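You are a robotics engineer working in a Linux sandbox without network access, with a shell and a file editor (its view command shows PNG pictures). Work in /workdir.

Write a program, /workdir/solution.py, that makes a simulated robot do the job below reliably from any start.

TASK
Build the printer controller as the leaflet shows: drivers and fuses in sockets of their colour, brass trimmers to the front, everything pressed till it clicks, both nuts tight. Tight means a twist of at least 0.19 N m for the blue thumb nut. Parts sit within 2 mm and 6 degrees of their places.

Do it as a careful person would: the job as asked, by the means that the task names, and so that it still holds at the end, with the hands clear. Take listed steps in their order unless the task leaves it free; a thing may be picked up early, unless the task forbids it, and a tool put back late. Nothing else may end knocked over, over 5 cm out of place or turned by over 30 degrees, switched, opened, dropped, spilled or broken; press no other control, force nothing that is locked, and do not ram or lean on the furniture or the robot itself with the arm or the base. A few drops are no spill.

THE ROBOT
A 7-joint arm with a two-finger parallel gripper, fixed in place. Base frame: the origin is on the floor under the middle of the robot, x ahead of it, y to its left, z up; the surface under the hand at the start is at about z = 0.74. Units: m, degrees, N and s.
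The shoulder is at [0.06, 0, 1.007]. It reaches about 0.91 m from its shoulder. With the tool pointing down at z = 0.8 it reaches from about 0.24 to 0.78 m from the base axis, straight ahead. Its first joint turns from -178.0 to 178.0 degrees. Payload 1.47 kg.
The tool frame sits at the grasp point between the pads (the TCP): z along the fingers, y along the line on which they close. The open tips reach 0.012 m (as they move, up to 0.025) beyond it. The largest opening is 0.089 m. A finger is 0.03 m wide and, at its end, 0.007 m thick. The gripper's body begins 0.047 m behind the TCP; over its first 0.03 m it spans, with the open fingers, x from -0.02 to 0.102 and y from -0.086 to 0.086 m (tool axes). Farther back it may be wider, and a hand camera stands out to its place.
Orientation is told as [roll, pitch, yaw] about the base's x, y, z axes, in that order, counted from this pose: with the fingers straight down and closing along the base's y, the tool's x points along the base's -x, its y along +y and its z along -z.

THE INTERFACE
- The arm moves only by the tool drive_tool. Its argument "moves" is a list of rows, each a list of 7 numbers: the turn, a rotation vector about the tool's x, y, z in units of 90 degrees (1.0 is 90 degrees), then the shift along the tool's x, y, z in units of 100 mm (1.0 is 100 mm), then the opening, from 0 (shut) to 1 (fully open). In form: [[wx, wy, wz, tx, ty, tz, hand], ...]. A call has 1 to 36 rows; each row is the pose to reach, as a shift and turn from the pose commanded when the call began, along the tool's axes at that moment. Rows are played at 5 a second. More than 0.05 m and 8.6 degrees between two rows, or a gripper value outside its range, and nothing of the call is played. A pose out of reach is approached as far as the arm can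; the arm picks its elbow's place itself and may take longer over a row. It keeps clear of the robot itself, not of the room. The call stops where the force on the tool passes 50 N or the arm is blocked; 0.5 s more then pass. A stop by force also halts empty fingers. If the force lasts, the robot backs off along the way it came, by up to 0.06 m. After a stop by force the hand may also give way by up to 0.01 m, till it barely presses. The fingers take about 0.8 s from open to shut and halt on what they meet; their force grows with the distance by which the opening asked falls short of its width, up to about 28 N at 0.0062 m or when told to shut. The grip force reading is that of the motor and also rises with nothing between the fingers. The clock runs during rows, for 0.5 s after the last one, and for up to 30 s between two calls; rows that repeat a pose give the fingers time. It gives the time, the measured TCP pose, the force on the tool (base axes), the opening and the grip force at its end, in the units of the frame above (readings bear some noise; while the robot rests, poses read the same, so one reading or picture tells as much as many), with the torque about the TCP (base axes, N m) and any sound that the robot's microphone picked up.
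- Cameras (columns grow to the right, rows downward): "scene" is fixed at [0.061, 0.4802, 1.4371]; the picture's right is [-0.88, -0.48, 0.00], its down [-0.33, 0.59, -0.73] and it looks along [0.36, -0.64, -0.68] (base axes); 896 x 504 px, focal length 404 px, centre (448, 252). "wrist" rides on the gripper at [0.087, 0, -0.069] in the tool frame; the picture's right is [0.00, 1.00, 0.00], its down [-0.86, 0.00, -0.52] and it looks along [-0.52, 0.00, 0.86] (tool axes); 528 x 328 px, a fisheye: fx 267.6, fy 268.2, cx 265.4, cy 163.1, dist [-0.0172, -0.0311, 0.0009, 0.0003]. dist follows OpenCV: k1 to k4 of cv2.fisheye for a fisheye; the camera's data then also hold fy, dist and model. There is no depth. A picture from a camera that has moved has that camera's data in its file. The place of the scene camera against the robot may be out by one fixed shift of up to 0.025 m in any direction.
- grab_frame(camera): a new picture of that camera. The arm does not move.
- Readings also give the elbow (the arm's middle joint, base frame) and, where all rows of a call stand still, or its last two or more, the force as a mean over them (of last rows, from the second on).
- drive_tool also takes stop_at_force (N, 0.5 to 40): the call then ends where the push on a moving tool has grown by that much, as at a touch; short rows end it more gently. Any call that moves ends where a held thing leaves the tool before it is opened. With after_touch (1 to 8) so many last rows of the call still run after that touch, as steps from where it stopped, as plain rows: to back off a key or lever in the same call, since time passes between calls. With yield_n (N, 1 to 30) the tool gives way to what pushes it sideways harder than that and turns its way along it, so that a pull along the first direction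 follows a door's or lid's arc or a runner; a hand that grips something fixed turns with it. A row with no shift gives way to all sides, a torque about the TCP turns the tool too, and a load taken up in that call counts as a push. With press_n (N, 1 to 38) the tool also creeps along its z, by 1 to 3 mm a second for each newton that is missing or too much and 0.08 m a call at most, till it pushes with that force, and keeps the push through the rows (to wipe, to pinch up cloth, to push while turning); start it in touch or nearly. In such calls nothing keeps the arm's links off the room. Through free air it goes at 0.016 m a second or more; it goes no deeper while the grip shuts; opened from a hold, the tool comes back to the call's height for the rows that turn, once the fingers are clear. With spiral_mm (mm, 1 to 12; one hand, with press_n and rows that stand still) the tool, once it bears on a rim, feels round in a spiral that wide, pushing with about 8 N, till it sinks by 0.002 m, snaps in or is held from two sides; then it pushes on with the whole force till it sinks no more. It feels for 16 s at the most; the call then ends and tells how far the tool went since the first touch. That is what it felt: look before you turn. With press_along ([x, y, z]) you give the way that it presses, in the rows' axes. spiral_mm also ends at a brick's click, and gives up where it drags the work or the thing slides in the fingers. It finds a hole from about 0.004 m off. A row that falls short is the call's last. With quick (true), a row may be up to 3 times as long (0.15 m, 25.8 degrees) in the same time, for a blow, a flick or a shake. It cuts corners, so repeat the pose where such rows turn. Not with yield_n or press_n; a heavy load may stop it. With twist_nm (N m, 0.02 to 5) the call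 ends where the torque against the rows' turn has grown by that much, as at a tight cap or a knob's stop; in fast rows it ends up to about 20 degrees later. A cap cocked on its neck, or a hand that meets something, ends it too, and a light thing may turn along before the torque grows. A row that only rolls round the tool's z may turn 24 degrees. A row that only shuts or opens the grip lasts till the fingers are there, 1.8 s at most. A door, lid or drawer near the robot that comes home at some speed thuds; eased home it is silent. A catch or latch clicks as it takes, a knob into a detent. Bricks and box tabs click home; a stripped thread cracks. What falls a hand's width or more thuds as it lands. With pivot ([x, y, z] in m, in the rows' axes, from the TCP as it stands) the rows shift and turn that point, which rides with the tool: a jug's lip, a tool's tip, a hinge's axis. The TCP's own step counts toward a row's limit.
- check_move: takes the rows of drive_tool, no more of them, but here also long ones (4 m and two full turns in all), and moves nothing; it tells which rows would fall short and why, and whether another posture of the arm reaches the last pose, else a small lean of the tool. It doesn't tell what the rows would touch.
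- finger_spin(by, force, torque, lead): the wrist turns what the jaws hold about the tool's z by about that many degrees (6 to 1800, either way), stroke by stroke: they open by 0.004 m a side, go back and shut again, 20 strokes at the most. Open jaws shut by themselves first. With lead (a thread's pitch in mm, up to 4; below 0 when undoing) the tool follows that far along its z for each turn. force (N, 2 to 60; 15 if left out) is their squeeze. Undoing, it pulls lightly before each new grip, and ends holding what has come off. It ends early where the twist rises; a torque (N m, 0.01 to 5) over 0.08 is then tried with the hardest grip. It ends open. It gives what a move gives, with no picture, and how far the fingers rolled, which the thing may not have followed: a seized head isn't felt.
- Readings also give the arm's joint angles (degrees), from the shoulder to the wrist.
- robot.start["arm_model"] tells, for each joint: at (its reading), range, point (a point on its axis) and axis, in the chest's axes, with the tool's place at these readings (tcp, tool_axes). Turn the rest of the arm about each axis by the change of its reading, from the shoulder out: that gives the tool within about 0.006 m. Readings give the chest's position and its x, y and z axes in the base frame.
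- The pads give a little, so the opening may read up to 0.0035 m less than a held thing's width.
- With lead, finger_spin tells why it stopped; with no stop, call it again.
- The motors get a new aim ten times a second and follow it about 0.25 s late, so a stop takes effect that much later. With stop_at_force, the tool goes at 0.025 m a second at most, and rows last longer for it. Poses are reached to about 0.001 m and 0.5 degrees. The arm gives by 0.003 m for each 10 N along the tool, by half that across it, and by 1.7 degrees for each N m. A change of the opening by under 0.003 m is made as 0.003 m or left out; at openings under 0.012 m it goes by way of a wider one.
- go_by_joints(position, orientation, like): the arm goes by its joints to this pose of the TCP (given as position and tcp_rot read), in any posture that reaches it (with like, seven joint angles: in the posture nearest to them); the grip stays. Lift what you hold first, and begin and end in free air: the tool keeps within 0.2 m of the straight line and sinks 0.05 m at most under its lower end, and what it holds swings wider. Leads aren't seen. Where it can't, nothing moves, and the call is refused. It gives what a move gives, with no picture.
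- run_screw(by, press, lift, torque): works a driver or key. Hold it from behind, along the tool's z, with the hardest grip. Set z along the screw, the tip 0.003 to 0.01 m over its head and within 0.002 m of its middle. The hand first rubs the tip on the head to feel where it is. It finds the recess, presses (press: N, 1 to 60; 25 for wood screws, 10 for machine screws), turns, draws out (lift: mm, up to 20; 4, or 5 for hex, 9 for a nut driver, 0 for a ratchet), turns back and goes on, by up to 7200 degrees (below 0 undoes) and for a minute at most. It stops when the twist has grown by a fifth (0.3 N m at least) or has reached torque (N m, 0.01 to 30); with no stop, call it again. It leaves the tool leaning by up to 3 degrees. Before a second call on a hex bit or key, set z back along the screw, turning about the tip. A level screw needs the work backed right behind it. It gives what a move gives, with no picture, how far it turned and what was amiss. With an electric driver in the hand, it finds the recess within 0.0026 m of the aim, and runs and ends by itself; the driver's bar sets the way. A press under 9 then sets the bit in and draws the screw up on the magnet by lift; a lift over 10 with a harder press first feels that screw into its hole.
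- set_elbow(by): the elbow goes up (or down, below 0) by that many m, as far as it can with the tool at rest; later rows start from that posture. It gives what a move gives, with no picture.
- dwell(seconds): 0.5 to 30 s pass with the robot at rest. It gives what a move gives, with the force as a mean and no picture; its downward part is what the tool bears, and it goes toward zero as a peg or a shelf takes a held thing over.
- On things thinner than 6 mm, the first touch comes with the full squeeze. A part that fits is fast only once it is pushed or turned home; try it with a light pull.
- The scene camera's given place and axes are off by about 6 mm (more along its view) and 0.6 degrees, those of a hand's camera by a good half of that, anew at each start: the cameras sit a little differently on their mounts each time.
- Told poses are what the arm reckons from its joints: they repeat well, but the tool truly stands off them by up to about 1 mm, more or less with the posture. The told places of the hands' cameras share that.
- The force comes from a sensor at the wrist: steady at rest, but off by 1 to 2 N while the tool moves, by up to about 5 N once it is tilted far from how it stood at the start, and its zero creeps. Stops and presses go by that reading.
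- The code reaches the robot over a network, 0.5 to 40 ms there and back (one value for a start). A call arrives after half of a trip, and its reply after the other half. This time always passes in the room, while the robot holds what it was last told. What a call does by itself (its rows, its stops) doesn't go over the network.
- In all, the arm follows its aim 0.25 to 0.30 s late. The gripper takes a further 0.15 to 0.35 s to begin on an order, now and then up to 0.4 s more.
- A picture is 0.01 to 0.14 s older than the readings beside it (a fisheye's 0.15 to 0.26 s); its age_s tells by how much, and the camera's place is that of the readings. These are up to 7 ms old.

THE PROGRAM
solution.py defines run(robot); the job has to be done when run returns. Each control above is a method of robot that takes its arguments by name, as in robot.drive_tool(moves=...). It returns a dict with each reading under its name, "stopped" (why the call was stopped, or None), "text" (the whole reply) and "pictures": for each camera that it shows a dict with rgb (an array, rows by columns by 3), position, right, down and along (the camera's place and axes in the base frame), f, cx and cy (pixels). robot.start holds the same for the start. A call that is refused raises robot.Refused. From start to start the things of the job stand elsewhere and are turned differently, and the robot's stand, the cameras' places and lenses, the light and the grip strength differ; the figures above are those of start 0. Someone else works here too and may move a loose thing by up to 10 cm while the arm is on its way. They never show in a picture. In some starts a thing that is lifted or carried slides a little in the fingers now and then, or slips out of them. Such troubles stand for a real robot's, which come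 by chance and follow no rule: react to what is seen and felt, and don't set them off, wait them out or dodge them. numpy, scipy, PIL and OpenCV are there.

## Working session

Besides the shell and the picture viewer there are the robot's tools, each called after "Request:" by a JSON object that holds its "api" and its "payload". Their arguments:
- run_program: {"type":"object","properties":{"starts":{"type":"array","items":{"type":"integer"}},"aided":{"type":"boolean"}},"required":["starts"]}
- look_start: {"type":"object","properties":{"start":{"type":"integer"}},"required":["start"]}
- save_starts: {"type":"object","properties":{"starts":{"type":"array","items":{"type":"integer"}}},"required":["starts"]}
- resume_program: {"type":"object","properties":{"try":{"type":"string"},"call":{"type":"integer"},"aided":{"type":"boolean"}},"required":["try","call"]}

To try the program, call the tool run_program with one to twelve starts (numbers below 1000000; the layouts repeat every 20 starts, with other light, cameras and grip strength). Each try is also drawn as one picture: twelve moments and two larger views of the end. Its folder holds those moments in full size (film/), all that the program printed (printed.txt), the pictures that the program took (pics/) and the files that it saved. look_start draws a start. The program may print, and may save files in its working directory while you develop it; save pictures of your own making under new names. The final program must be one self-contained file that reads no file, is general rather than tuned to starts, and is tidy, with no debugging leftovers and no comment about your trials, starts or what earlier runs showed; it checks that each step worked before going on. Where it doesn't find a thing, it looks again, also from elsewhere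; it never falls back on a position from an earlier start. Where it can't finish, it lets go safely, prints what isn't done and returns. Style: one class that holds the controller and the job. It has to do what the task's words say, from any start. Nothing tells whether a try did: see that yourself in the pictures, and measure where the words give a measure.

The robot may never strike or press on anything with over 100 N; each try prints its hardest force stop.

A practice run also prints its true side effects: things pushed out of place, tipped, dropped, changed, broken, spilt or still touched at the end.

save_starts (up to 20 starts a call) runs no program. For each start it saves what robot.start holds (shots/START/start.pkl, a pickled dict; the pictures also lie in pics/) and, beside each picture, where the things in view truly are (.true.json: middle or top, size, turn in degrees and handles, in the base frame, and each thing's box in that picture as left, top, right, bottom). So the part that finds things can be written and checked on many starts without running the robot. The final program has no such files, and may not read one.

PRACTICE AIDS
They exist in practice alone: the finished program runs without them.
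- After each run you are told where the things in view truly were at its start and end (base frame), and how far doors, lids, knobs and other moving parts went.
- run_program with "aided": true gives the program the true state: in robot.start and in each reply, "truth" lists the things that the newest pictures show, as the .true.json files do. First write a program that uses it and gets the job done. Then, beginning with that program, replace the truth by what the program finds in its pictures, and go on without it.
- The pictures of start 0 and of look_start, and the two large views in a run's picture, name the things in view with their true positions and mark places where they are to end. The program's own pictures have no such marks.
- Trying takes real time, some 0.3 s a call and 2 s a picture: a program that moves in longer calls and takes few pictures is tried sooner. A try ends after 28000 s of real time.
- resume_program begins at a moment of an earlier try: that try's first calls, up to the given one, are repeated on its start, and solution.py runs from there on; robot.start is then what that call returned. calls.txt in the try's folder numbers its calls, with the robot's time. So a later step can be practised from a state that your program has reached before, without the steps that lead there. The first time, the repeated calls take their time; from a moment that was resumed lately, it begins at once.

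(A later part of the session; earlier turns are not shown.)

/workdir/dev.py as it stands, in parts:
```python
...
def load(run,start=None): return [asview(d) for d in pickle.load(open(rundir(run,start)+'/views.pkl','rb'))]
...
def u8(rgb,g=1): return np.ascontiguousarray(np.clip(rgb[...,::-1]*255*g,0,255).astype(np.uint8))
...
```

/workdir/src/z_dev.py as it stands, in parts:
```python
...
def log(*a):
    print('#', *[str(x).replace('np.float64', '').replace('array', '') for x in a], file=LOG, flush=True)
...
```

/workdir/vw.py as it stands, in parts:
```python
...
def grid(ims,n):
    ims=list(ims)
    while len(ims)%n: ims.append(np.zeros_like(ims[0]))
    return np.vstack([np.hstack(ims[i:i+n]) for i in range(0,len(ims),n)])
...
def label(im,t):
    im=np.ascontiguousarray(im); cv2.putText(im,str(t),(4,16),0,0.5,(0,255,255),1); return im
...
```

Request:
{"api": "run_program", "payload": {"starts": [6,11,7,19]}}

```text
start 6: the program ran to its end; ended at 698 s after 435 calls; force stops 0; side effects: none; picture: runs/025_start6/film.png
truly, at the start (base frame, m): controller cover middle [0.448, 0.515, 0.756], turned -48.0 degrees; controller board middle [0.193, 0.436, 0.757], turned -47.0 degrees; red stepper driver middle [0.418, 0.229, 0.746], turned -16.0 degrees; green stepper driver middle [0.281, 0.276, 0.746], turned 147.0 degrees; purple stepper driver middle [0.514, 0.222, 0.746], turned -51.0 degrees; white stepper driver middle [0.348, 0.298, 0.746], turned -25.0 degrees; blue stepper driver middle [0.342, 0.223, 0.746], turned -53.0 degrees; small heat sink middle [0.414, 0.125, 0.746], turned 83.0 degrees; small heat sink middle [0.56, 0.368, 0.746], turned -117.0 degrees; small heat sink middle [0.223, 0.322, 0.746], turned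 128.0 degrees; small heat sink middle [0.402, 0.476, 0.746], turned 34.0 degrees; small heat sink middle [0.394, 0.295, 0.746], turned -132.0 degrees; radio module middle [0.24, 0.493, 0.747], turned -134.0 degrees; red fuse middle [0.235, 0.59, 0.745], turned 97.0 degrees; yellow fuse middle [0.206, 0.562, 0.745], turned 7.0 degrees; green terminal block middle [0.397, 0.748, 0.745], turned 67.0 degrees
truly, at the end (base frame, m): controller cover middle [0.448, 0.515, 0.756], turned -48.0 degrees; controller board middle [0.387, 0.423, 0.756], turned -45.0 degrees; red stepper driver middle [0.418, 0.229, 0.746], turned -16.0 degrees; green stepper driver middle [0.281, 0.276, 0.746], turned 147.0 degrees; purple stepper driver middle [0.514, 0.222, 0.746], turned -51.0 degrees; white stepper driver middle [0.348, 0.298, 0.746], turned -25.0 degrees; small heat sink middle [0.414, 0.125, 0.746], turned 83.0 degrees; small heat sink middle [0.56, 0.368, 0.746], turned -117.0 degrees; small heat sink middle [0.223, 0.322, 0.746], turned 128.0 degrees; small heat sink middle [0.402, 0.476, 0.746], turned 34.0 degrees; small heat sink middle [0.394, 0.295, 0.746], turned -132.0 degrees; radio module middle [0.24, 0.493, 0.747], turned -134.0 degrees; red fuse middle [0.348, 0.437, 0.764], turned 135.0 degrees; yellow fuse middle [0.401, 0.384, 0.763], turned 135.0 degrees; green terminal block middle [0.397, 0.748, 0.745], turned 67.0 degrees; green terminal block middle [0.301, 0.597, 0.745], turned 61.0 degrees
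red fuse: the grip missed it
yellow fuse: it is no longer where it was
yellow fuse: it is no longer where it was

start 11: the program ran to its end; ended at 395 s after 284 calls; force stops 0; side effects: none; picture: runs/025_start11/film.png
truly, at the start (base frame, m): controller cover middle [0.626, 0.004, 0.756], turned -107.0 degrees; controller board middle [0.315, 0.078, 0.757], turned -102.0 degrees; red stepper driver middle [0.352, -0.11, 0.746], turned -122.0 degrees; green stepper driver middle [0.313, -0.055, 0.746], turned -90.0 degrees; purple stepper driver middle [0.303, -0.186, 0.746], turned -70.0 degrees; white stepper driver middle [0.415, -0.159, 0.746], turned 5.0 degrees; blue stepper driver middle [0.289, -0.107, 0.746], turned -122.0 degrees; small heat sink middle [0.326, -0.317, 0.746], turned -163.0 degrees; small heat sink middle [0.429, 0.126, 0.746], turned 136.0 degrees; small heat sink middle [0.459, -0.207, 0.746], turned 0.0 degrees; small heat sink middle [0.409, 0.055, 0.746], turned 98.0 degrees; small heat sink middle [0.49, -0.186, 0.746], turned -126.0 degrees; radio module middle [0.384, -0.205, 0.747], turned 161.0 degrees; red fuse middle [0.495, 0.181, 0.745], turned -141.0 degrees; yellow fuse middle [0.446, 0.164, 0.747], turned 22.0 degrees; green terminal block middle [0.53, 0.0, 0.745], turned 5.0 degrees
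truly, at the end (base frame, m): controller cover middle [0.626, 0.004, 0.756], turned -107.0 degrees; controller board middle [0.473, -0.025, 0.756], turned -90.0 degrees; red stepper driver middle [0.352, -0.11, 0.746], turned -122.0 degrees; green stepper driver middle [0.313, -0.055, 0.746], turned -90.0 degrees; purple stepper driver middle [0.303, -0.186, 0.746], turned -70.0 degrees; white stepper driver middle [0.415, -0.159, 0.746], turned 5.0 degrees; blue stepper driver middle [0.289, -0.107, 0.746], turned -122.0 degrees; small heat sink middle [0.326, -0.317, 0.746], turned -163.0 degrees; small heat sink middle [0.429, 0.126, 0.746], turned 136.0 degrees; small heat sink middle [0.459, -0.207, 0.746], turned 0.0 degrees; small heat sink middle [0.409, 0.055, 0.746], turned 98.0 degrees; small heat sink middle [0.49, -0.186, 0.746], turned -126.0 degrees; radio module middle [0.384, -0.205, 0.747], turned 161.0 degrees; red fuse middle [0.456, 0.012, 0.768], turned 90.0 degrees; yellow fuse middle [0.446, 0.164, 0.747], turned 22.0 degrees; green terminal block middle [0.53, 0.0, 0.745], turned 5.0 degrees
red fuse: the arm stopped short
red fuse: the arm stopped short
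red fuse: the arm stopped short
the arm stopped short

start 7: the program ran to its end; ended at 895 s after 580 calls; force stops 0; side effects: none; picture: runs/025_start7/film.png
truly, at the start (base frame, m): controller cover middle [0.479, 0.505, 0.756], turned -42.0 degrees; controller board middle [0.204, 0.373, 0.757], turned -41.0 degrees; red stepper driver middle [0.453, 0.172, 0.746], turned -80.0 degrees; green stepper driver middle [0.308, 0.292, 0.746], turned -29.0 degrees; purple stepper driver middle [0.414, 0.149, 0.746], turned -42.0 degrees; white stepper driver middle [0.365, 0.207, 0.746], turned -165.0 degrees; blue stepper driver middle [0.53, 0.197, 0.746], turned -74.0 degrees; small heat sink middle [0.422, 0.2, 0.746], turned 147.0 degrees; small heat sink middle [0.529, 0.256, 0.746], turned -10.0 degrees; small heat sink middle [0.271, 0.399, 0.746], turned -129.0 degrees; small heat sink middle [0.407, 0.317, 0.746], turned 7.0 degrees; small heat sink middle [0.542, 0.12, 0.746], turned 46.0 degrees; radio module middle [0.551, 0.35, 0.747], turned -128.0 degrees; red fuse middle [0.279, 0.534, 0.755], turned -45.0 degrees; yellow fuse middle [0.238, 0.528, 0.745], turned 123.0 degrees; green terminal block middle [0.315, 0.594, 0.745], turned 30.0 degrees
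truly, at the end (base frame, m): controller cover middle [0.479, 0.505, 0.756], turned -42.0 degrees; controller board middle [0.423, 0.387, 0.756], turned -45.0 degrees; red stepper driver middle [0.453, 0.172, 0.746], turned -80.0 degrees; green stepper driver middle [0.308, 0.292, 0.746], turned -29.0 degrees; white stepper driver middle [0.365, 0.207, 0.746], turned -165.0 degrees; blue stepper driver middle [0.53, 0.197, 0.746], turned -74.0 degrees; small heat sink middle [0.422, 0.2, 0.746], turned 147.0 degrees; small heat sink middle [0.529, 0.256, 0.746], turned -10.0 degrees; small heat sink middle [0.271, 0.399, 0.746], turned -129.0 degrees; small heat sink middle [0.407, 0.317, 0.746], turned 7.0 degrees; small heat sink middle [0.542, 0.12, 0.746], turned 46.0 degrees; radio module middle [0.551, 0.35, 0.747], turned -128.0 degrees; red fuse middle [0.384, 0.401, 0.764], turned 135.0 degrees; yellow fuse middle [0.436, 0.349, 0.764], turned 135.0 degrees; green terminal block middle [0.315, 0.594, 0.745], turned 30.0 degrees; green terminal block middle [0.498, 0.391, 0.745], turned -155.0 degrees
board: it slipped out of the fingers
board: it is no longer where it was
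red fuse: it did not go into its place

start 19: the program ran to its end; ended at 109 s after 87 calls; force stops 0; side effects: none; picture: runs/025_start19/film.png
truly, at the start (base frame, m): controller cover middle [0.394, 0.503, 0.756], turned -47.0 degrees; controller board middle [0.209, 0.348, 0.757], turned -40.0 degrees; red stepper driver middle [0.476, 0.096, 0.746], turned -44.0 degrees; green stepper driver middle [0.382, 0.241, 0.746], turned -23.0 degrees; purple stepper driver middle [0.391, 0.108, 0.746], turned -48.0 degrees; white stepper driver middle [0.345, 0.18, 0.746], turned -51.0 degrees; blue stepper driver middle [0.456, 0.159, 0.746], turned -73.0 degrees; small heat sink middle [0.526, 0.397, 0.746], turned -30.0 degrees; small heat sink middle [0.299, 0.198, 0.746], turned -49.0 degrees; small heat sink middle [0.397, 0.163, 0.746], turned 180.0 degrees; small heat sink middle [0.402, 0.037, 0.746], turned 114.0 degrees; small heat sink middle [0.604, 0.236, 0.746], turned -173.0 degrees; radio module middle [0.269, 0.39, 0.747], turned -98.0 degrees; red fuse middle [0.267, 0.487, 0.745], turned -61.0 degrees; yellow fuse middle [0.213, 0.467, 0.755], turned -45.0 degrees; green terminal block middle [0.119, 0.33, 0.745], turned 166.0 degrees
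truly, at the end (base frame, m): controller cover middle [0.394, 0.503, 0.756], turned -47.0 degrees; controller board middle [0.209, 0.348, 0.757], turned -40.0 degrees; red stepper driver middle [0.476, 0.096, 0.746], turned -44.0 degrees; green stepper driver middle [0.382, 0.241, 0.746], turned -23.0 degrees; purple stepper driver middle [0.391, 0.108, 0.746], turned -48.0 degrees; white stepper driver middle [0.345, 0.18, 0.746], turned -51.0 degrees; blue stepper driver middle [0.456, 0.159, 0.746], turned -73.0 degrees; small heat sink middle [0.526, 0.397, 0.746], turned -30.0 degrees; small heat sink middle [0.299, 0.198, 0.746], turned -49.0 degrees; small heat sink middle [0.397, 0.163, 0.746], turned 180.0 degrees; small heat sink middle [0.402, 0.037, 0.746], turned 114.0 degrees; small heat sink middle [0.604, 0.236, 0.746], turned -173.0 degrees; radio module middle [0.269, 0.39, 0.747], turned -98.0 degrees; red fuse middle [0.267, 0.487, 0.745], turned -61.0 degrees; yellow fuse middle [0.213, 0.467, 0.755], turned -45.0 degrees; green terminal block middle [0.119, 0.33, 0.745], turned 166.0 degrees
the base was not found
```

```bash
cd /workdir; cat > nt <<'EOF'
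#!/bin/bash
# nt run start [from-checkpoint] : compact notes
grep "^#" runs/$1_start$2/log.txt | grep -v "^# mend" | awk -v c="$3" 'c==""||$0~"checkpoint "c" "{on=1} on' | sed 's/^# //; s/[(),]//g; s/  */ /g; s/\[ /[/g' | awk '/^comb/{sub(/^comb \[[^ ]* /,"[");printf "%s",$0; next} {print}' | cut -c1-${4:-330}
EOF
chmod +x nt; for s in 6 11 7 19; do echo == $s; ./nt 025 $s 11; done
```

```text
== 6
==== checkpoint 11 call 174 real 117 sim 76
ranked red fuse 1.04 [225.9 589.0]
inspect red fuse [225.5 589.2 745.5 88.9 15.4 95.5] 0.54 0.74 True
grip red fuse [1.7 24.9 8.1 -101.7 -43.8 -163.3] cost 1183 w 25.2 gap 30.2 share 0.55 skew 45 2 
hover [225.1 588.3 745.5 88.9 15.4 98.6] 0.43 'off' [-0.4 -0.9]
short 0.5
TROUBLE red fuse the grip missed it
ranked red fuse 1.04 [225.9 589.0]
inspect red fuse [208.0 592.0 742.2 88.2 -1.6 78.4] 0.76 0.94 True
grip red fuse [0.8 23.6 10.0 -90.0 -60.0 -180.0] cost 2620 w 23.9 gap 28.9 share 0.63 skew 30 8 
hover [208.0 591.5 742.5 90.0 -0.0 79.1] 0.88 'off' [0.2 -0.4]
short -0.2
put down [311.0 326.8 742.5 90.0 -0.0 -135.0] cost -663 touch 0.1
inspect red fuse [312.5 326.4 741.7 87.1 -1.5 -136.6] 0.88 0.94 True
grip red fuse [0.0 23.7 26.9 180.0 30.0 90.0] cost 0 w 18.8 gap 28.8 share 0 skew 0 0 slanted direct
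hover [312.2 326.7 742.5 90.0 -0.0 -136.1] 0.9 'off' [-0.5 0.1]
slant touch -0.6065199108725139
short 0.6
in hand 0.45 [0.4 0.3 -0.5] [-0. -0.7 0. ] gap 0.0
[0.4 5.2][0.4 5.2][0.4 5. ][0.3 5. ][0.3 5. ][0.2 5. ][0.3 5.1][0.2 5.1][0.3 4.9][0.3 5. ][0.4 5.1][0.5 5.2][0.8 5.3][0.7 5.2][0.7 5.2][0.7 5.7][0.7 5.7][0.6 5.5][0.5 5.5][0.5 5.5]offered [-0.1 0.3 4.4]
spiralled [-1.5 -1.1 0.1]
pressed [-0.9 0.7 -5.8] True
==== checkpoint 12 call 299 real 272 sim 175
ranked yellow fuse 1.02 [205.6 571.6]
inspect yellow fuse [198.4 570.5 741.9 75.6 -7.4 19.8] 0.59 0.89 True
grip yellow fuse [-1.8 23.2 8.7 -117.0 57.0 149.2] cost 1167 w 23.7 gap 33.7 share 1.0 skew 30 7 
hover [198.0 570.8 741.9 75.6 -7.4 21.5] 0.34 'off' [-0.4 0.3]
TROUBLE yellow fuse it is no longer where it was
ranked yellow fuse 1.02 [205.6 571.6]
inspect yellow fuse [199.0 569.7 740.2 69.7 -7.4 19.8] 0.52 0.88 True
grip yellow fuse [0.6 25.1 17.5 180.0 66.0 90.0] cost 1059 w 18.8 gap 23.8 share 0.47 skew 0 -12 
hover [199.0 569.7 740.2 69.7 -7.4 20.1] 0.28 'off' [0.1 0. ]
TROUBLE yellow fuse it is no longer where it was
ranked yellow fuse 1.02 [205.6 571.6]
inspect yellow fuse [198.4 570.5 742.2 77.4 -7.6 19.7] 0.73 0.78 True
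grip yellow fuse [-1.7 23.2 8.0 113.9 -57.7 -28.4] cost 1174 w 23.8 gap 33.8 share 1.0 skew 30 8 
hover [198.3 570.4 742.2 77.4 -7.6 20.3] 0.39 'off' [-0.2 -0.1]
short -0.5
put down [331.9 375.4 742.1 77.4 -7.6 15.0] cost -762 touch -0.3
inspect yellow fuse [329.5 374.8 742.0 88.8 -0.3 20.1] 0.73 0.94 True
grip yellow fuse [-0.0 23.7 26.9 180.0 30.0 90.0] cost 0 w 18.8 gap 28.8 share 0 skew 0 0 slanted direct
hover [329.7 374.7 742.5 90.0 -0.0 19.5] 0.87 'off' [0.1 -0. ]
slant touch -0.5265463514520485
short -0.3
in hand 0.31 [0.3 0.1 -0.1] [0. 0.1 -0.1] gap 0.0
[0.2 4.9][0.4 4.9][0.4 5. ][0.4 5. ][0.3 4.9][0.3 4.9][0.2 4.9][0.1 4.9][0.2 4.8][0.4 4.8][0.4 4.9][0.6 5.1][1.2 5.1][1.1 5.2][1.1 5.2][1.1 5.2][0.9 5. ][0.9 4.8][0.8 4.8][0.7 4.8]offered [0.1 -0.3 4.4]
spiralled [-0.6 -0.6 0.8]
pressed [-0.8 1.4 -5.8] True
==== checkpoint 3 call 435 real 433 sim 275
== 11
==== checkpoint 11 call 168 real 118 sim 75
ranked red fuse 1.05 [506.4 174.9]
inspect red fuse [500.6 172.3 742.5 80.3 -12.6 -139.7] 0.47 0.87 True
grip red fuse [-3.7 24.4 5.3 -103.3 44.2 157.8] cost 918 w 25.3 gap 35.3 share 0.82 skew 45 1 
hover [500.2 172.1 742.5 80.3 -12.6 -139.8] 0.49 'off' [-0.5 -0.2]
short -0.1
put down [399.6 -57.5 743.3 80.3 -12.6 -27.9] cost -810 touch -1.3
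inspect red fuse [398.7 -55.4 742.1 90.7 1.1 -29.8] 0.79 0.95 True
grip red fuse [-0.0 23.7 26.9 -180.0 30.0 90.0] cost 0 w 18.8 gap 28.8 share 0 skew 0 0 slanted direct
hover [400.5 -55.2 742.5 90.0 0.0 -29.3] 0.85 'off' [1.7 0.1]
slant touch 0.1886560698806683
short 1.3
in hand 0.76 [-0.1 0.6 -0.7] [0.1 -2.2 -0.2] gap 0.0
[0.1 4.5][0.8 4.7][0.8 4.5][1. 4.3][0.9 4.7][0.8 4.8][0.7 4.8][0.7 4.8][0.8 4.3][0.9 4. ][1. 4.1][1.1 3.9][1.1 3.9][1.1 4.1][1. 4.2][1. 4.7][0.9 5. ][0.9 4.6][-2.1 3.8][-2.1 3.6]offered [-0.7 -2.1 2. ]
pressed [-0.6 -1.8 -5.4] False
TROUBLE red fuse the arm stopped short
ranked red fuse 1.04 [485.9 192.9]
TROUBLE red fuse the arm stopped short
ranked red fuse 1.04 [485.9 192.9]
TROUBLE red fuse the arm stopped short
END Traceback most recent call last:
== 7
==== checkpoint 11 call 323 real 256 sim 149
ranked red fuse 0.89 [269.3 539.6]
inspect red fuse [280.0 534.4 744.8 -1.2 -0.5 135.1] 0.52 0.82 True
grip red fuse [0.0 0.0 35.0 180.0 0.0 0.0] cost 0 w 5.0 gap 15.0 share 0.67 skew 0 -19 direct
hover [280.0 534.0 745.0 -0.0 0.0 135.0] 0.56 'off' [0.1 -0.1]
short 0.5
in hand 0.12 [0.9 0.2 0.1] [0. -1. 0.] gap 0.0
[0.9 9.1][0.9 9.1][1. 9.2][1. 9.3][1. 9.3][0.5 9.3][0.4 9.3][0.5 9.2][0.5 9.2][0.4 9.2][0.8 9.2][1. 9.1][1.7 9.1][1.6 9.2][1.5 9.2][1.5 9.2][1.2 9.2][0.6 9.3][0.3 9.3][0.1 9.2]offered [0.2 -0.3 8.7]
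spiralled [0.3 -0.2 5.2]
TROUBLE red fuse it did not go into its place
put down [338.4 350.6 740.0 -0.0 0.0 45.0] cost -996 touch 3.6
ranked red fuse 1.2 [338.4 350.6]
inspect red fuse [339.7 350.4 741.7 87.7 -0.4 -134.9] 0.81 0.88 True
grip red fuse [0.0 23.6 9.5 90.0 -90.0 0.0] cost 300 w 18.8 gap 28.8 share 0.65 skew 0 -12 
hover [339.4 350.5 742.5 90.0 -0.0 -134.4] 0.91 'off' [-0.5 0.2]
short 1.1
put down [439.9 255.3 742.5 90.0 -0.0 -120.0] cost -781 touch -0.2
inspect red fuse [440.3 255.7 742.1 88.5 1.4 -119.3] 0.82 0.96 True
grip red fuse [-0.0 23.7 26.9 180.0 30.0 90.0] cost 0 w 18.8 gap 28.8 share 0 skew 0 0 slanted direct
hover [439.7 255.1 742.5 90.0 0.0 -119.6] 0.87 'off' [-0.6 -0.6]
slant touch -1.0343643745439035
short -0.0
in hand 0.53 [0.9 -0.1 -0.6] [0. 0.4 -0.1] gap 0.0
[-0.3 5.1][-0.2 5.1][-0.2 5.1][-0.2 5.2][-0.2 5.1][-0.3 5.2][-0.5 5. ][-0.3 4.6][-0.3 4.7][-0.2 4.8][-0.2 4.8][-0.1 4.9][0.1 5. ][0. 5. ][-0. 4.9][-0.1 5.3][-0.1 4.9][-0.2 4.8][-0.2 4.8][-0.3 4.7]offered [0.3 -0.3 4.1]
spiralled [-0.5 -1.2 0.6]
pressed [-0.4 -1.2 -2.9] True
==== checkpoint 12 call 482 real 430 sim 272
ranked yellow fuse 1.04 [250.7 536.7]
inspect yellow fuse [230.5 522.5 743.5 86.8 11.7 122.7] 0.67 0.92 True
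grip yellow fuse [3.1 23.3 8.9 93.2 15.0 12.6] cost 1721 w 22.7 gap 32.7 share 0.67 skew 15 10 
hover [230.8 522.3 743.5 86.8 11.7 123.7] 0.62 'off' [0.4 -0.2]
short -0.3
put down [315.2 391.4 744.0 86.8 11.7 29.4] cost -733 touch -0.9
inspect yellow fuse [308.9 386.0 741.9 88.5 0.2 45.2] 0.82 0.95 True
grip yellow fuse [-0.0 23.7 26.9 -180.0 30.0 90.0] cost 0 w 18.8 gap 28.8 share 0 skew 0 0 slanted direct
hover [309.4 385.7 742.5 90.0 0.0 45.5] 0.89 'off' [0.6 -0.4]
slant touch -0.8211140462388
short 0.2
in hand 0.46 [0.2 0.4 -0.2] [-0. -3.2 0. ] gap 0.0
[0.3 5.2][0.4 4.8][0.5 4.8][0.3 5. ][0.3 5. ][0.3 4.8][0.2 4.7][0.3 4.6][0.3 4.6][0.3 4.7][0.4 4.7][0.5 4.8][0.5 4.7][0.7 4.8][0.7 4.7][0.6 5. ][0.6 5. ][0.5 5. ][0.5 4.9][0.4 4.8]offered [0.2 -0.4 4.1]
spiralled [0.2 -0.5 0.1]
pressed [-0.7 -0.7 -3.6] True
==== checkpoint 3 call 580 real 552 sim 349
== 19
```

```bash
cd /workdir; grep -v "picture\|settle\|close_views\|go_see" runs/025_start7/log.txt | awk '/checkpoint 0/{on=1} /checkpoint 11/{on=0} on' | cut -c1-200; grep -v "picture\|settle" runs/025_start11/log.txt | tail -32 | cut -c1-330 | grep -v "^  "
```

```text
# ==== checkpoint 0 call 128 real 88 sim 54
# mend [ 75. -24. -65. 127. -24.  65. -23.]
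# mended [  9.  -9.  -5. 128.  -1.  61. -41.] ((0.00019409127000401762), (0.20769938222691015))
# inspect board ([204.1, 373.3, 752.1, -0.1, -0.0, -40.9], (0.72))
# grip board [-0.0, 0.0, 17.7, 180.0, 0.0, 0.0] cost 116 w 58.0 gap 63.0 share 0.67 skew 0 -30  direct
145 travel<take 4 204.4 373.3 791.2 [0.3, 0.0, 139.3] F [0.0, 0.1, -0.3] g 62.7 q7 116
# hover ([204.4, 373.2, 752.0, -0.0, 0.0, -41.0], (0.64), 'off', ([ 0.4, -0.1]))
148 creep<take 11 5 204.7 373.4 770.3 [0.1, 0.0, 138.8] F [0.1, -0.3, -0.3] g 62.7 q7 120
# short 0.6
150 set_gap<take 3 204.8 373.2 770.4 [0.1, 0.0, 138.8] F [0.0, -0.2, -0.2] g 58.0 q7 120
151 lift<take 5 204.5 373.0 781.9 [0.1, 0.0, 138.8] F [0.1, -0.2, -1.2] g 58.0 q7 118
153 travel<offer 16 423.4 386.9 786.4 [0.0, 0.2, 135.0] F [-0.1, -0.7, -1.1] g 52.4 q7 103
# TROUBLE board it slipped out of the fingers
157 set_gap<recover 3 423.0 386.9 786.6 [0.0, 0.2, 135.1] F [-0.2, -0.4, -0.1] g 58.5 q7 103
158 lift<recover 4 423.3 386.7 816.5 [0.0, 0.2, 135.1] F [-0.2, -0.1, -0.5] g 58.5 q7 102
# inspect board ([120.6, 378.8, 755.4, -0.5, -0.4, -36.8], (0.12))
# inspect board ([181.4, 275.3, 747.4, -4.1, 1.2, -45.9], (0.41))
# grip board [-0.0, 0.0, 17.7, 180.0, 0.0, 0.0] cost 8119 w 58.0 gap 63.0 share 0.67 skew 0 -30  direct
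181 travel<take 5 183.4 277.3 791.6 [0.4, 0.0, 134.0] F [0.2, -0.2, 0.1] g 62.7 q7 100
# hover ([183.1, 277.1, 752.0, -0.0, -0.0, -45.1], (0.05), 'off', ([-0.3, -0.4]))
# TROUBLE board it is no longer where it was
185 set_gap<recover 3 183.4 277.6 791.9 [0.0, 0.4, 134.0] F [0.3, 0.0, -0.3] g 68.9 q7 100
186 lift<recover 4 183.4 277.7 822.2 [-0.1, 0.3, 134.0] F [0.0, -0.5, -0.2] g 68.9 q7 98
# inspect board ([110.4, 370.2, 755.1, -0.9, -0.1, -36.9], (0.12))
# inspect board ([102.9, 411.6, 753.9, -1.0, 1.0, -52.3], (0.12))
# mend [-95.  24. 115. 127. -24.  65. -12.]
# mended [ 10.  -9.   3. 128.   0.  61. -32.] ((7.984825632057575e-05), (0.24487766449526768))
# mend [ 55. -15. -49. 128. -12.  62. -32.]
# mended [  9.  -9.  -6. 128.  -1.  61. -41.] ((0.0005032902766152502), (0.1023884907424933))
# inspect board ([423.0, 387.5, 752.0, -0.9, 0.1, -45.1], (0.76))
# grip board [4.0, 0.0, 17.7, 180.0, 0.0, 0.0] cost 32 w 58.0 gap 68.0 share 0.83 skew 0 -30  direct
302 travel<take 4 425.9 384.1 791.8 [0.0, 0.1, 134.5] F [-0.5, -0.3, -0.3] g 68.0 q7 93
# hover ([423.2, 387.4, 752.2, -0.1, 0.0, -45.3], (0.66), 'off', ([ 0.1, -0.1]))
305 creep<take 12 5 426.1 384.7 768.9 [-0.1, 0.1, 135.0] F [-0.6, -0.4, -0.3] g 68.0 q7 93
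# short -1.0
307 set_gap<take 3 426.2 384.7 769.3 [-0.1, 0.1, 135.0] F [-0.7, -0.5, -0.3] g 58.0 q7 93
308 lift<take 5 426.4 385.0 781.2 [-0.1, 0.1, 135.0] F [-0.5, -0.2, -1.1] g 58.0 q7 93
310 travel<offer 5 425.7 384.2 784.8 [0.3, 0.0, 135.0] F [-0.6, -0.3, -0.9] g 58.0 q7 93
# in hand 0.56 [-0.1  0.4 -0.2] [-0.2 -0.1  0.2] gap 0.0
317 creep<feel 13 4 427.0 384.4 769.6 [-0.1, -0.2, 135.0] F [-1.3, -0.6, 0.0] g 58.0 q7 93 stopped in row 9: TOUCH
318 press<insert 6 7 426.8 384.7 769.2 [-0.1, 0.0, 135.1] F [-1.6, -2.4, 6.2] g 58.0 q7 93
# offered [0.3 0.7 1.1]
319 press<insert 6 16 426.4 384.3 768.0 [-0.1, -0.1, 135.1] F [-5.7, -5.3, 13.9] g 58.0 q7 93 heard: snap
# pressed [ 0.3  0.1 -0.1] True
320 press<insert 6 3 426.4 384.3 768.0 [-0.1, -0.1, 135.1] F [-1.4, -0.4, 2.5] g 58.0 q7 93
321 set_gap<release 3 426.4 384.4 766.4 [-0.1, -0.1, 135.1] F [-0.2, 0.0, -0.2] g 67.2 q7 93
322 lift<release 4 426.5 384.5 796.7 [-0.1, -0.1, 135.1] F [-0.3, -0.1, 0.1] g 66.8 q7 93
<run_path>.Trouble: the arm stopped short

During handling of the above exception, another exception occurred:

Traceback (most recent call last):
<run_path>.Trouble: the arm stopped short
```

```bash
cd /workdir && ./lg 025 11 262 284 300 | grep -v "^#\|^ "; grep -v picture runs/025_start19/log.txt | head -20 | cut -c1-170; cat > t.py <<'EOF'
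from dev import *
vs=load('025',19); ims=[]
for v in vs[:12]:
    ims.append(label(cv2.resize(u8(v.rgb,1.2)[::-1,::-1],None,fx=0.75,fy=0.75,interpolation=cv2.INTER_AREA),str(v.number)))
cv2.imwrite('v/a.png',grid(ims[:9],3))
EOF
python3 t.py
```

```text
262 press<comb 6 3 426.7 12.9 786.0 [0.2, -30.0, 0.8] F [-0.5, 0.1, 2.0] g 18.9 q7 59
263 press<insert 6 7 426.8 12.9 784.2 [0.2, -30.1, 0.8] F [-2.6, 0.8, 6.6] g 18.9 q7 60
264 press<insert 6 16 426.6 12.8 782.3 [0.2, -30.5, 0.7] F [-6.8, 1.2, 16.7] g 18.9 q7 60
265 press<insert 6 26 427.1 12.8 776.8 [0.3, -30.9, 0.8] F [-6.0, 0.7, 21.6] g 18.9 q7 60
266 press<insert 6 3 427.1 12.7 777.5 [0.2, -30.2, 0.8] F [1.5, 1.3, 3.1] g 18.9 q7 61
267 set_gap<release 3 426.6 12.3 777.3 [0.2, -30.2, 0.8] F [0.2, 0.3, 1.0] g 28.1 q7 61
268 lift<release 4 426.9 12.8 807.2 [0.2, -30.2, 0.8] F [0.5, 0.3, 0.4] g 28.1 q7 51
270 travel<push_home 22 440.6 12.2 828.7 [-10.8, 10.5, 134.9] F [0.6, 0.7, 1.3] g 0.0 q7 -63
271 travel<push_home 22 449.1 13.5 828.2 [2.7, 1.3, -115.4] F [0.7, 0.3, 0.5] g 0.0 q7 -175 out of reach, approached as far as the arm can: row 18 (row 18: joint 6, 7 at its end (1 is at the shoulder); short by 0.003 m and 7.0 degrees)
273 set_gap<recover 3 449.1 13.4 828.2 [2.7, 1.3, -115.5] F [0.7, 0.5, 0.5] g 5.9 q7 -175
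274 lift<recover 4 448.1 15.1 857.7 [2.7, 1.3, -115.5] F [0.6, 0.4, 0.5] g 5.9 q7 -175
275 check mend_posture<close_views row 2, 3, 4, 5 (row 2: joint 6, 7 at its end (1 is at the shoulder); short by 0.036 m and 1.0 degrees; another p
276 mend_posture<close_views 3 448.0 16.0 869.4 [3.0, 1.2, -115.7] F [0.4, 0.5, 0.6] g 88.3 q7 -175 out of reach, approached as far as the arm can: row 1 (row 1: joint 6, 7 at its end (1 is at the shoulder); short by 0.023 m and 1.0 degrees)
278 set_gap<recover 3 448.0 16.0 869.3 [3.0, 1.2, -115.7] F [0.6, 0.6, 0.7] g 88.3 q7 -175
279 lift<recover 4 446.0 17.6 890.9 [3.0, 1.2, -116.2] F [0.3, 0.3, 1.3] g 88.3 q7 -175 out of reach, approached as far as the arm can: row 4 (row 4: joint 6, 7 at its end (1 is at the shoulder); short by 0.008 m and 0.0 degrees)
280 check mend_posture<close_views row 2, 3, 4 (row 2: joint 6, 7 at its end (1 is at the shoulder); short by 0.034 m and 2.0 degrees; another post
281 mend_posture<close_views 3 445.4 18.2 903.0 [3.6, 1.2, -116.2] F [0.4, 0.0, 0.6] g 88.3 q7 -175 out of reach, approached as far as the arm can: row 1 (row 1: joint 6, 7 at its end (1 is at the shoulder); short by 0.021 m and 0.0 degrees)
283 set_gap<recover 3 445.4 18.1 902.9 [3.6, 1.2, -116.2] F [0.0, 0.3, 0.8] g 88.3 q7 -175
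284 lift<recover 4 443.4 19.5 917.1 [3.6, 1.2, -116.7] F [0.5, 0.0, 0.7] g 88.3 q7 -175 out of reach, approached as far as the arm can: row 3 (row 3: joint 6, 7 at its end (1 is at the shoulder); short by 0.008 m and 0.0 degrees)
<run_path>.Trouble: the arm stopped short

During handling of the above exception, another exception occurred:

Traceback (most recent call last):
<run_path>.Trouble: the arm stopped short

3 travel<go_see 22 463.1 206.1 1086.4 [7.6, 20.8, -132.3] F [0.7, -0.3, 1.0] g 88.8 q7 -21
4 travel<go_see 4 463.9 206.8 1090.3 [-0.2, 25.2, -152.9] F [0.6, -0.3, 1.0] g 88.8 q7 -4
9 travel<go_see 14 295.2 432.3 945.3 [0.1, 9.8, -118.8] F [0.1, -0.4, 0.8] g 88.8 q7 0
14 travel<go_see 5 229.3 369.3 944.7 [0.1, 10.0, -114.4] F [0.1, -0.2, 0.7] g 88.8 q7 -10
19 travel<go_see 8 389.9 519.3 945.7 [0.1, 9.9, -122.2] F [0.3, -0.3, 0.9] g 88.8 q7 8
24 travel<go_see 12 199.2 433.1 1089.1 [0.1, 25.1, -108.3] F [0.4, -0.7, 1.5] g 88.8 q7 -13
29 travel<go_see 6 301.7 417.4 945.3 [-0.4, 10.1, -119.9] F [0.1, -0.2, 1.0] g 88.8 q7 -2
34 travel<go_see 5 235.8 355.9 945.5 [0.1, 10.1, -116.7] F [0.3, -0.2, 0.8] g 88.8 q7 -10
39 travel<go_see 8 397.6 506.6 944.7 [-0.2, 9.9, -123.6] F [0.1, -0.1, 0.6] g 88.8 q7 8
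44 travel<go_see 22 541.7 -30.3 1063.5 [0.1, 22.1, 176.7] F [0.8, 0.2, 0.8] g 88.8 q7 0
45 travel<go_see 6 492.1 -139.7 1091.6 [0.3, 25.2, 162.3] F [0.8, 0.4, 0.5] g 88.8 q7 2
50 travel<go_see 22 388.5 314.2 1092.0 [0.2, 25.0, -136.1] F [0.4, -0.5, 1.4] g 88.8 q7 -9
51 travel<go_see 22 -81.3 432.3 1091.6 [0.1, 25.1, -72.1] F [-0.2, -0.5, 1.3] g 88.8 q7 -21
52 travel<go_see 4 -145.9 405.4 1092.2 [0.2, 25.2, -63.0] F [-0.3, -0.4, 1.1] g 88.8 q7 -23
57 travel<go_see 22 327.3 368.9 1089.9 [-0.3, 24.9, -126.1] F [0.3, -0.5, 1.7] g 88.8 q7 -10
58 travel<go_see 22 505.0 -92.0 1088.6 [-0.1, 24.8, 168.4] F [0.4, 0.3, 0.5] g 88.8 q7 1
59 travel<go_see 18 265.7 -402.7 1090.5 [-0.2, 25.0, 116.8] F [0.2, 1.2, -0.6] g 88.8 q7 12
64 travel<go_see 22 512.9 -8.8 1089.3 [0.1, 25.0, 179.1] F [0.6, 0.3, 0.6] g 88.8 q7 0
65 travel<go_see 18 356.9 342.6 1088.4 [0.3, 24.6, -130.9] F [0.6, -0.6, 1.4] g 88.8 q7 -9
70 travel<go_see 6 300.2 423.1 945.5 [0.0, 10.2, -119.7] F [0.2, -0.2, 1.0] g 88.8 q7 -1
```

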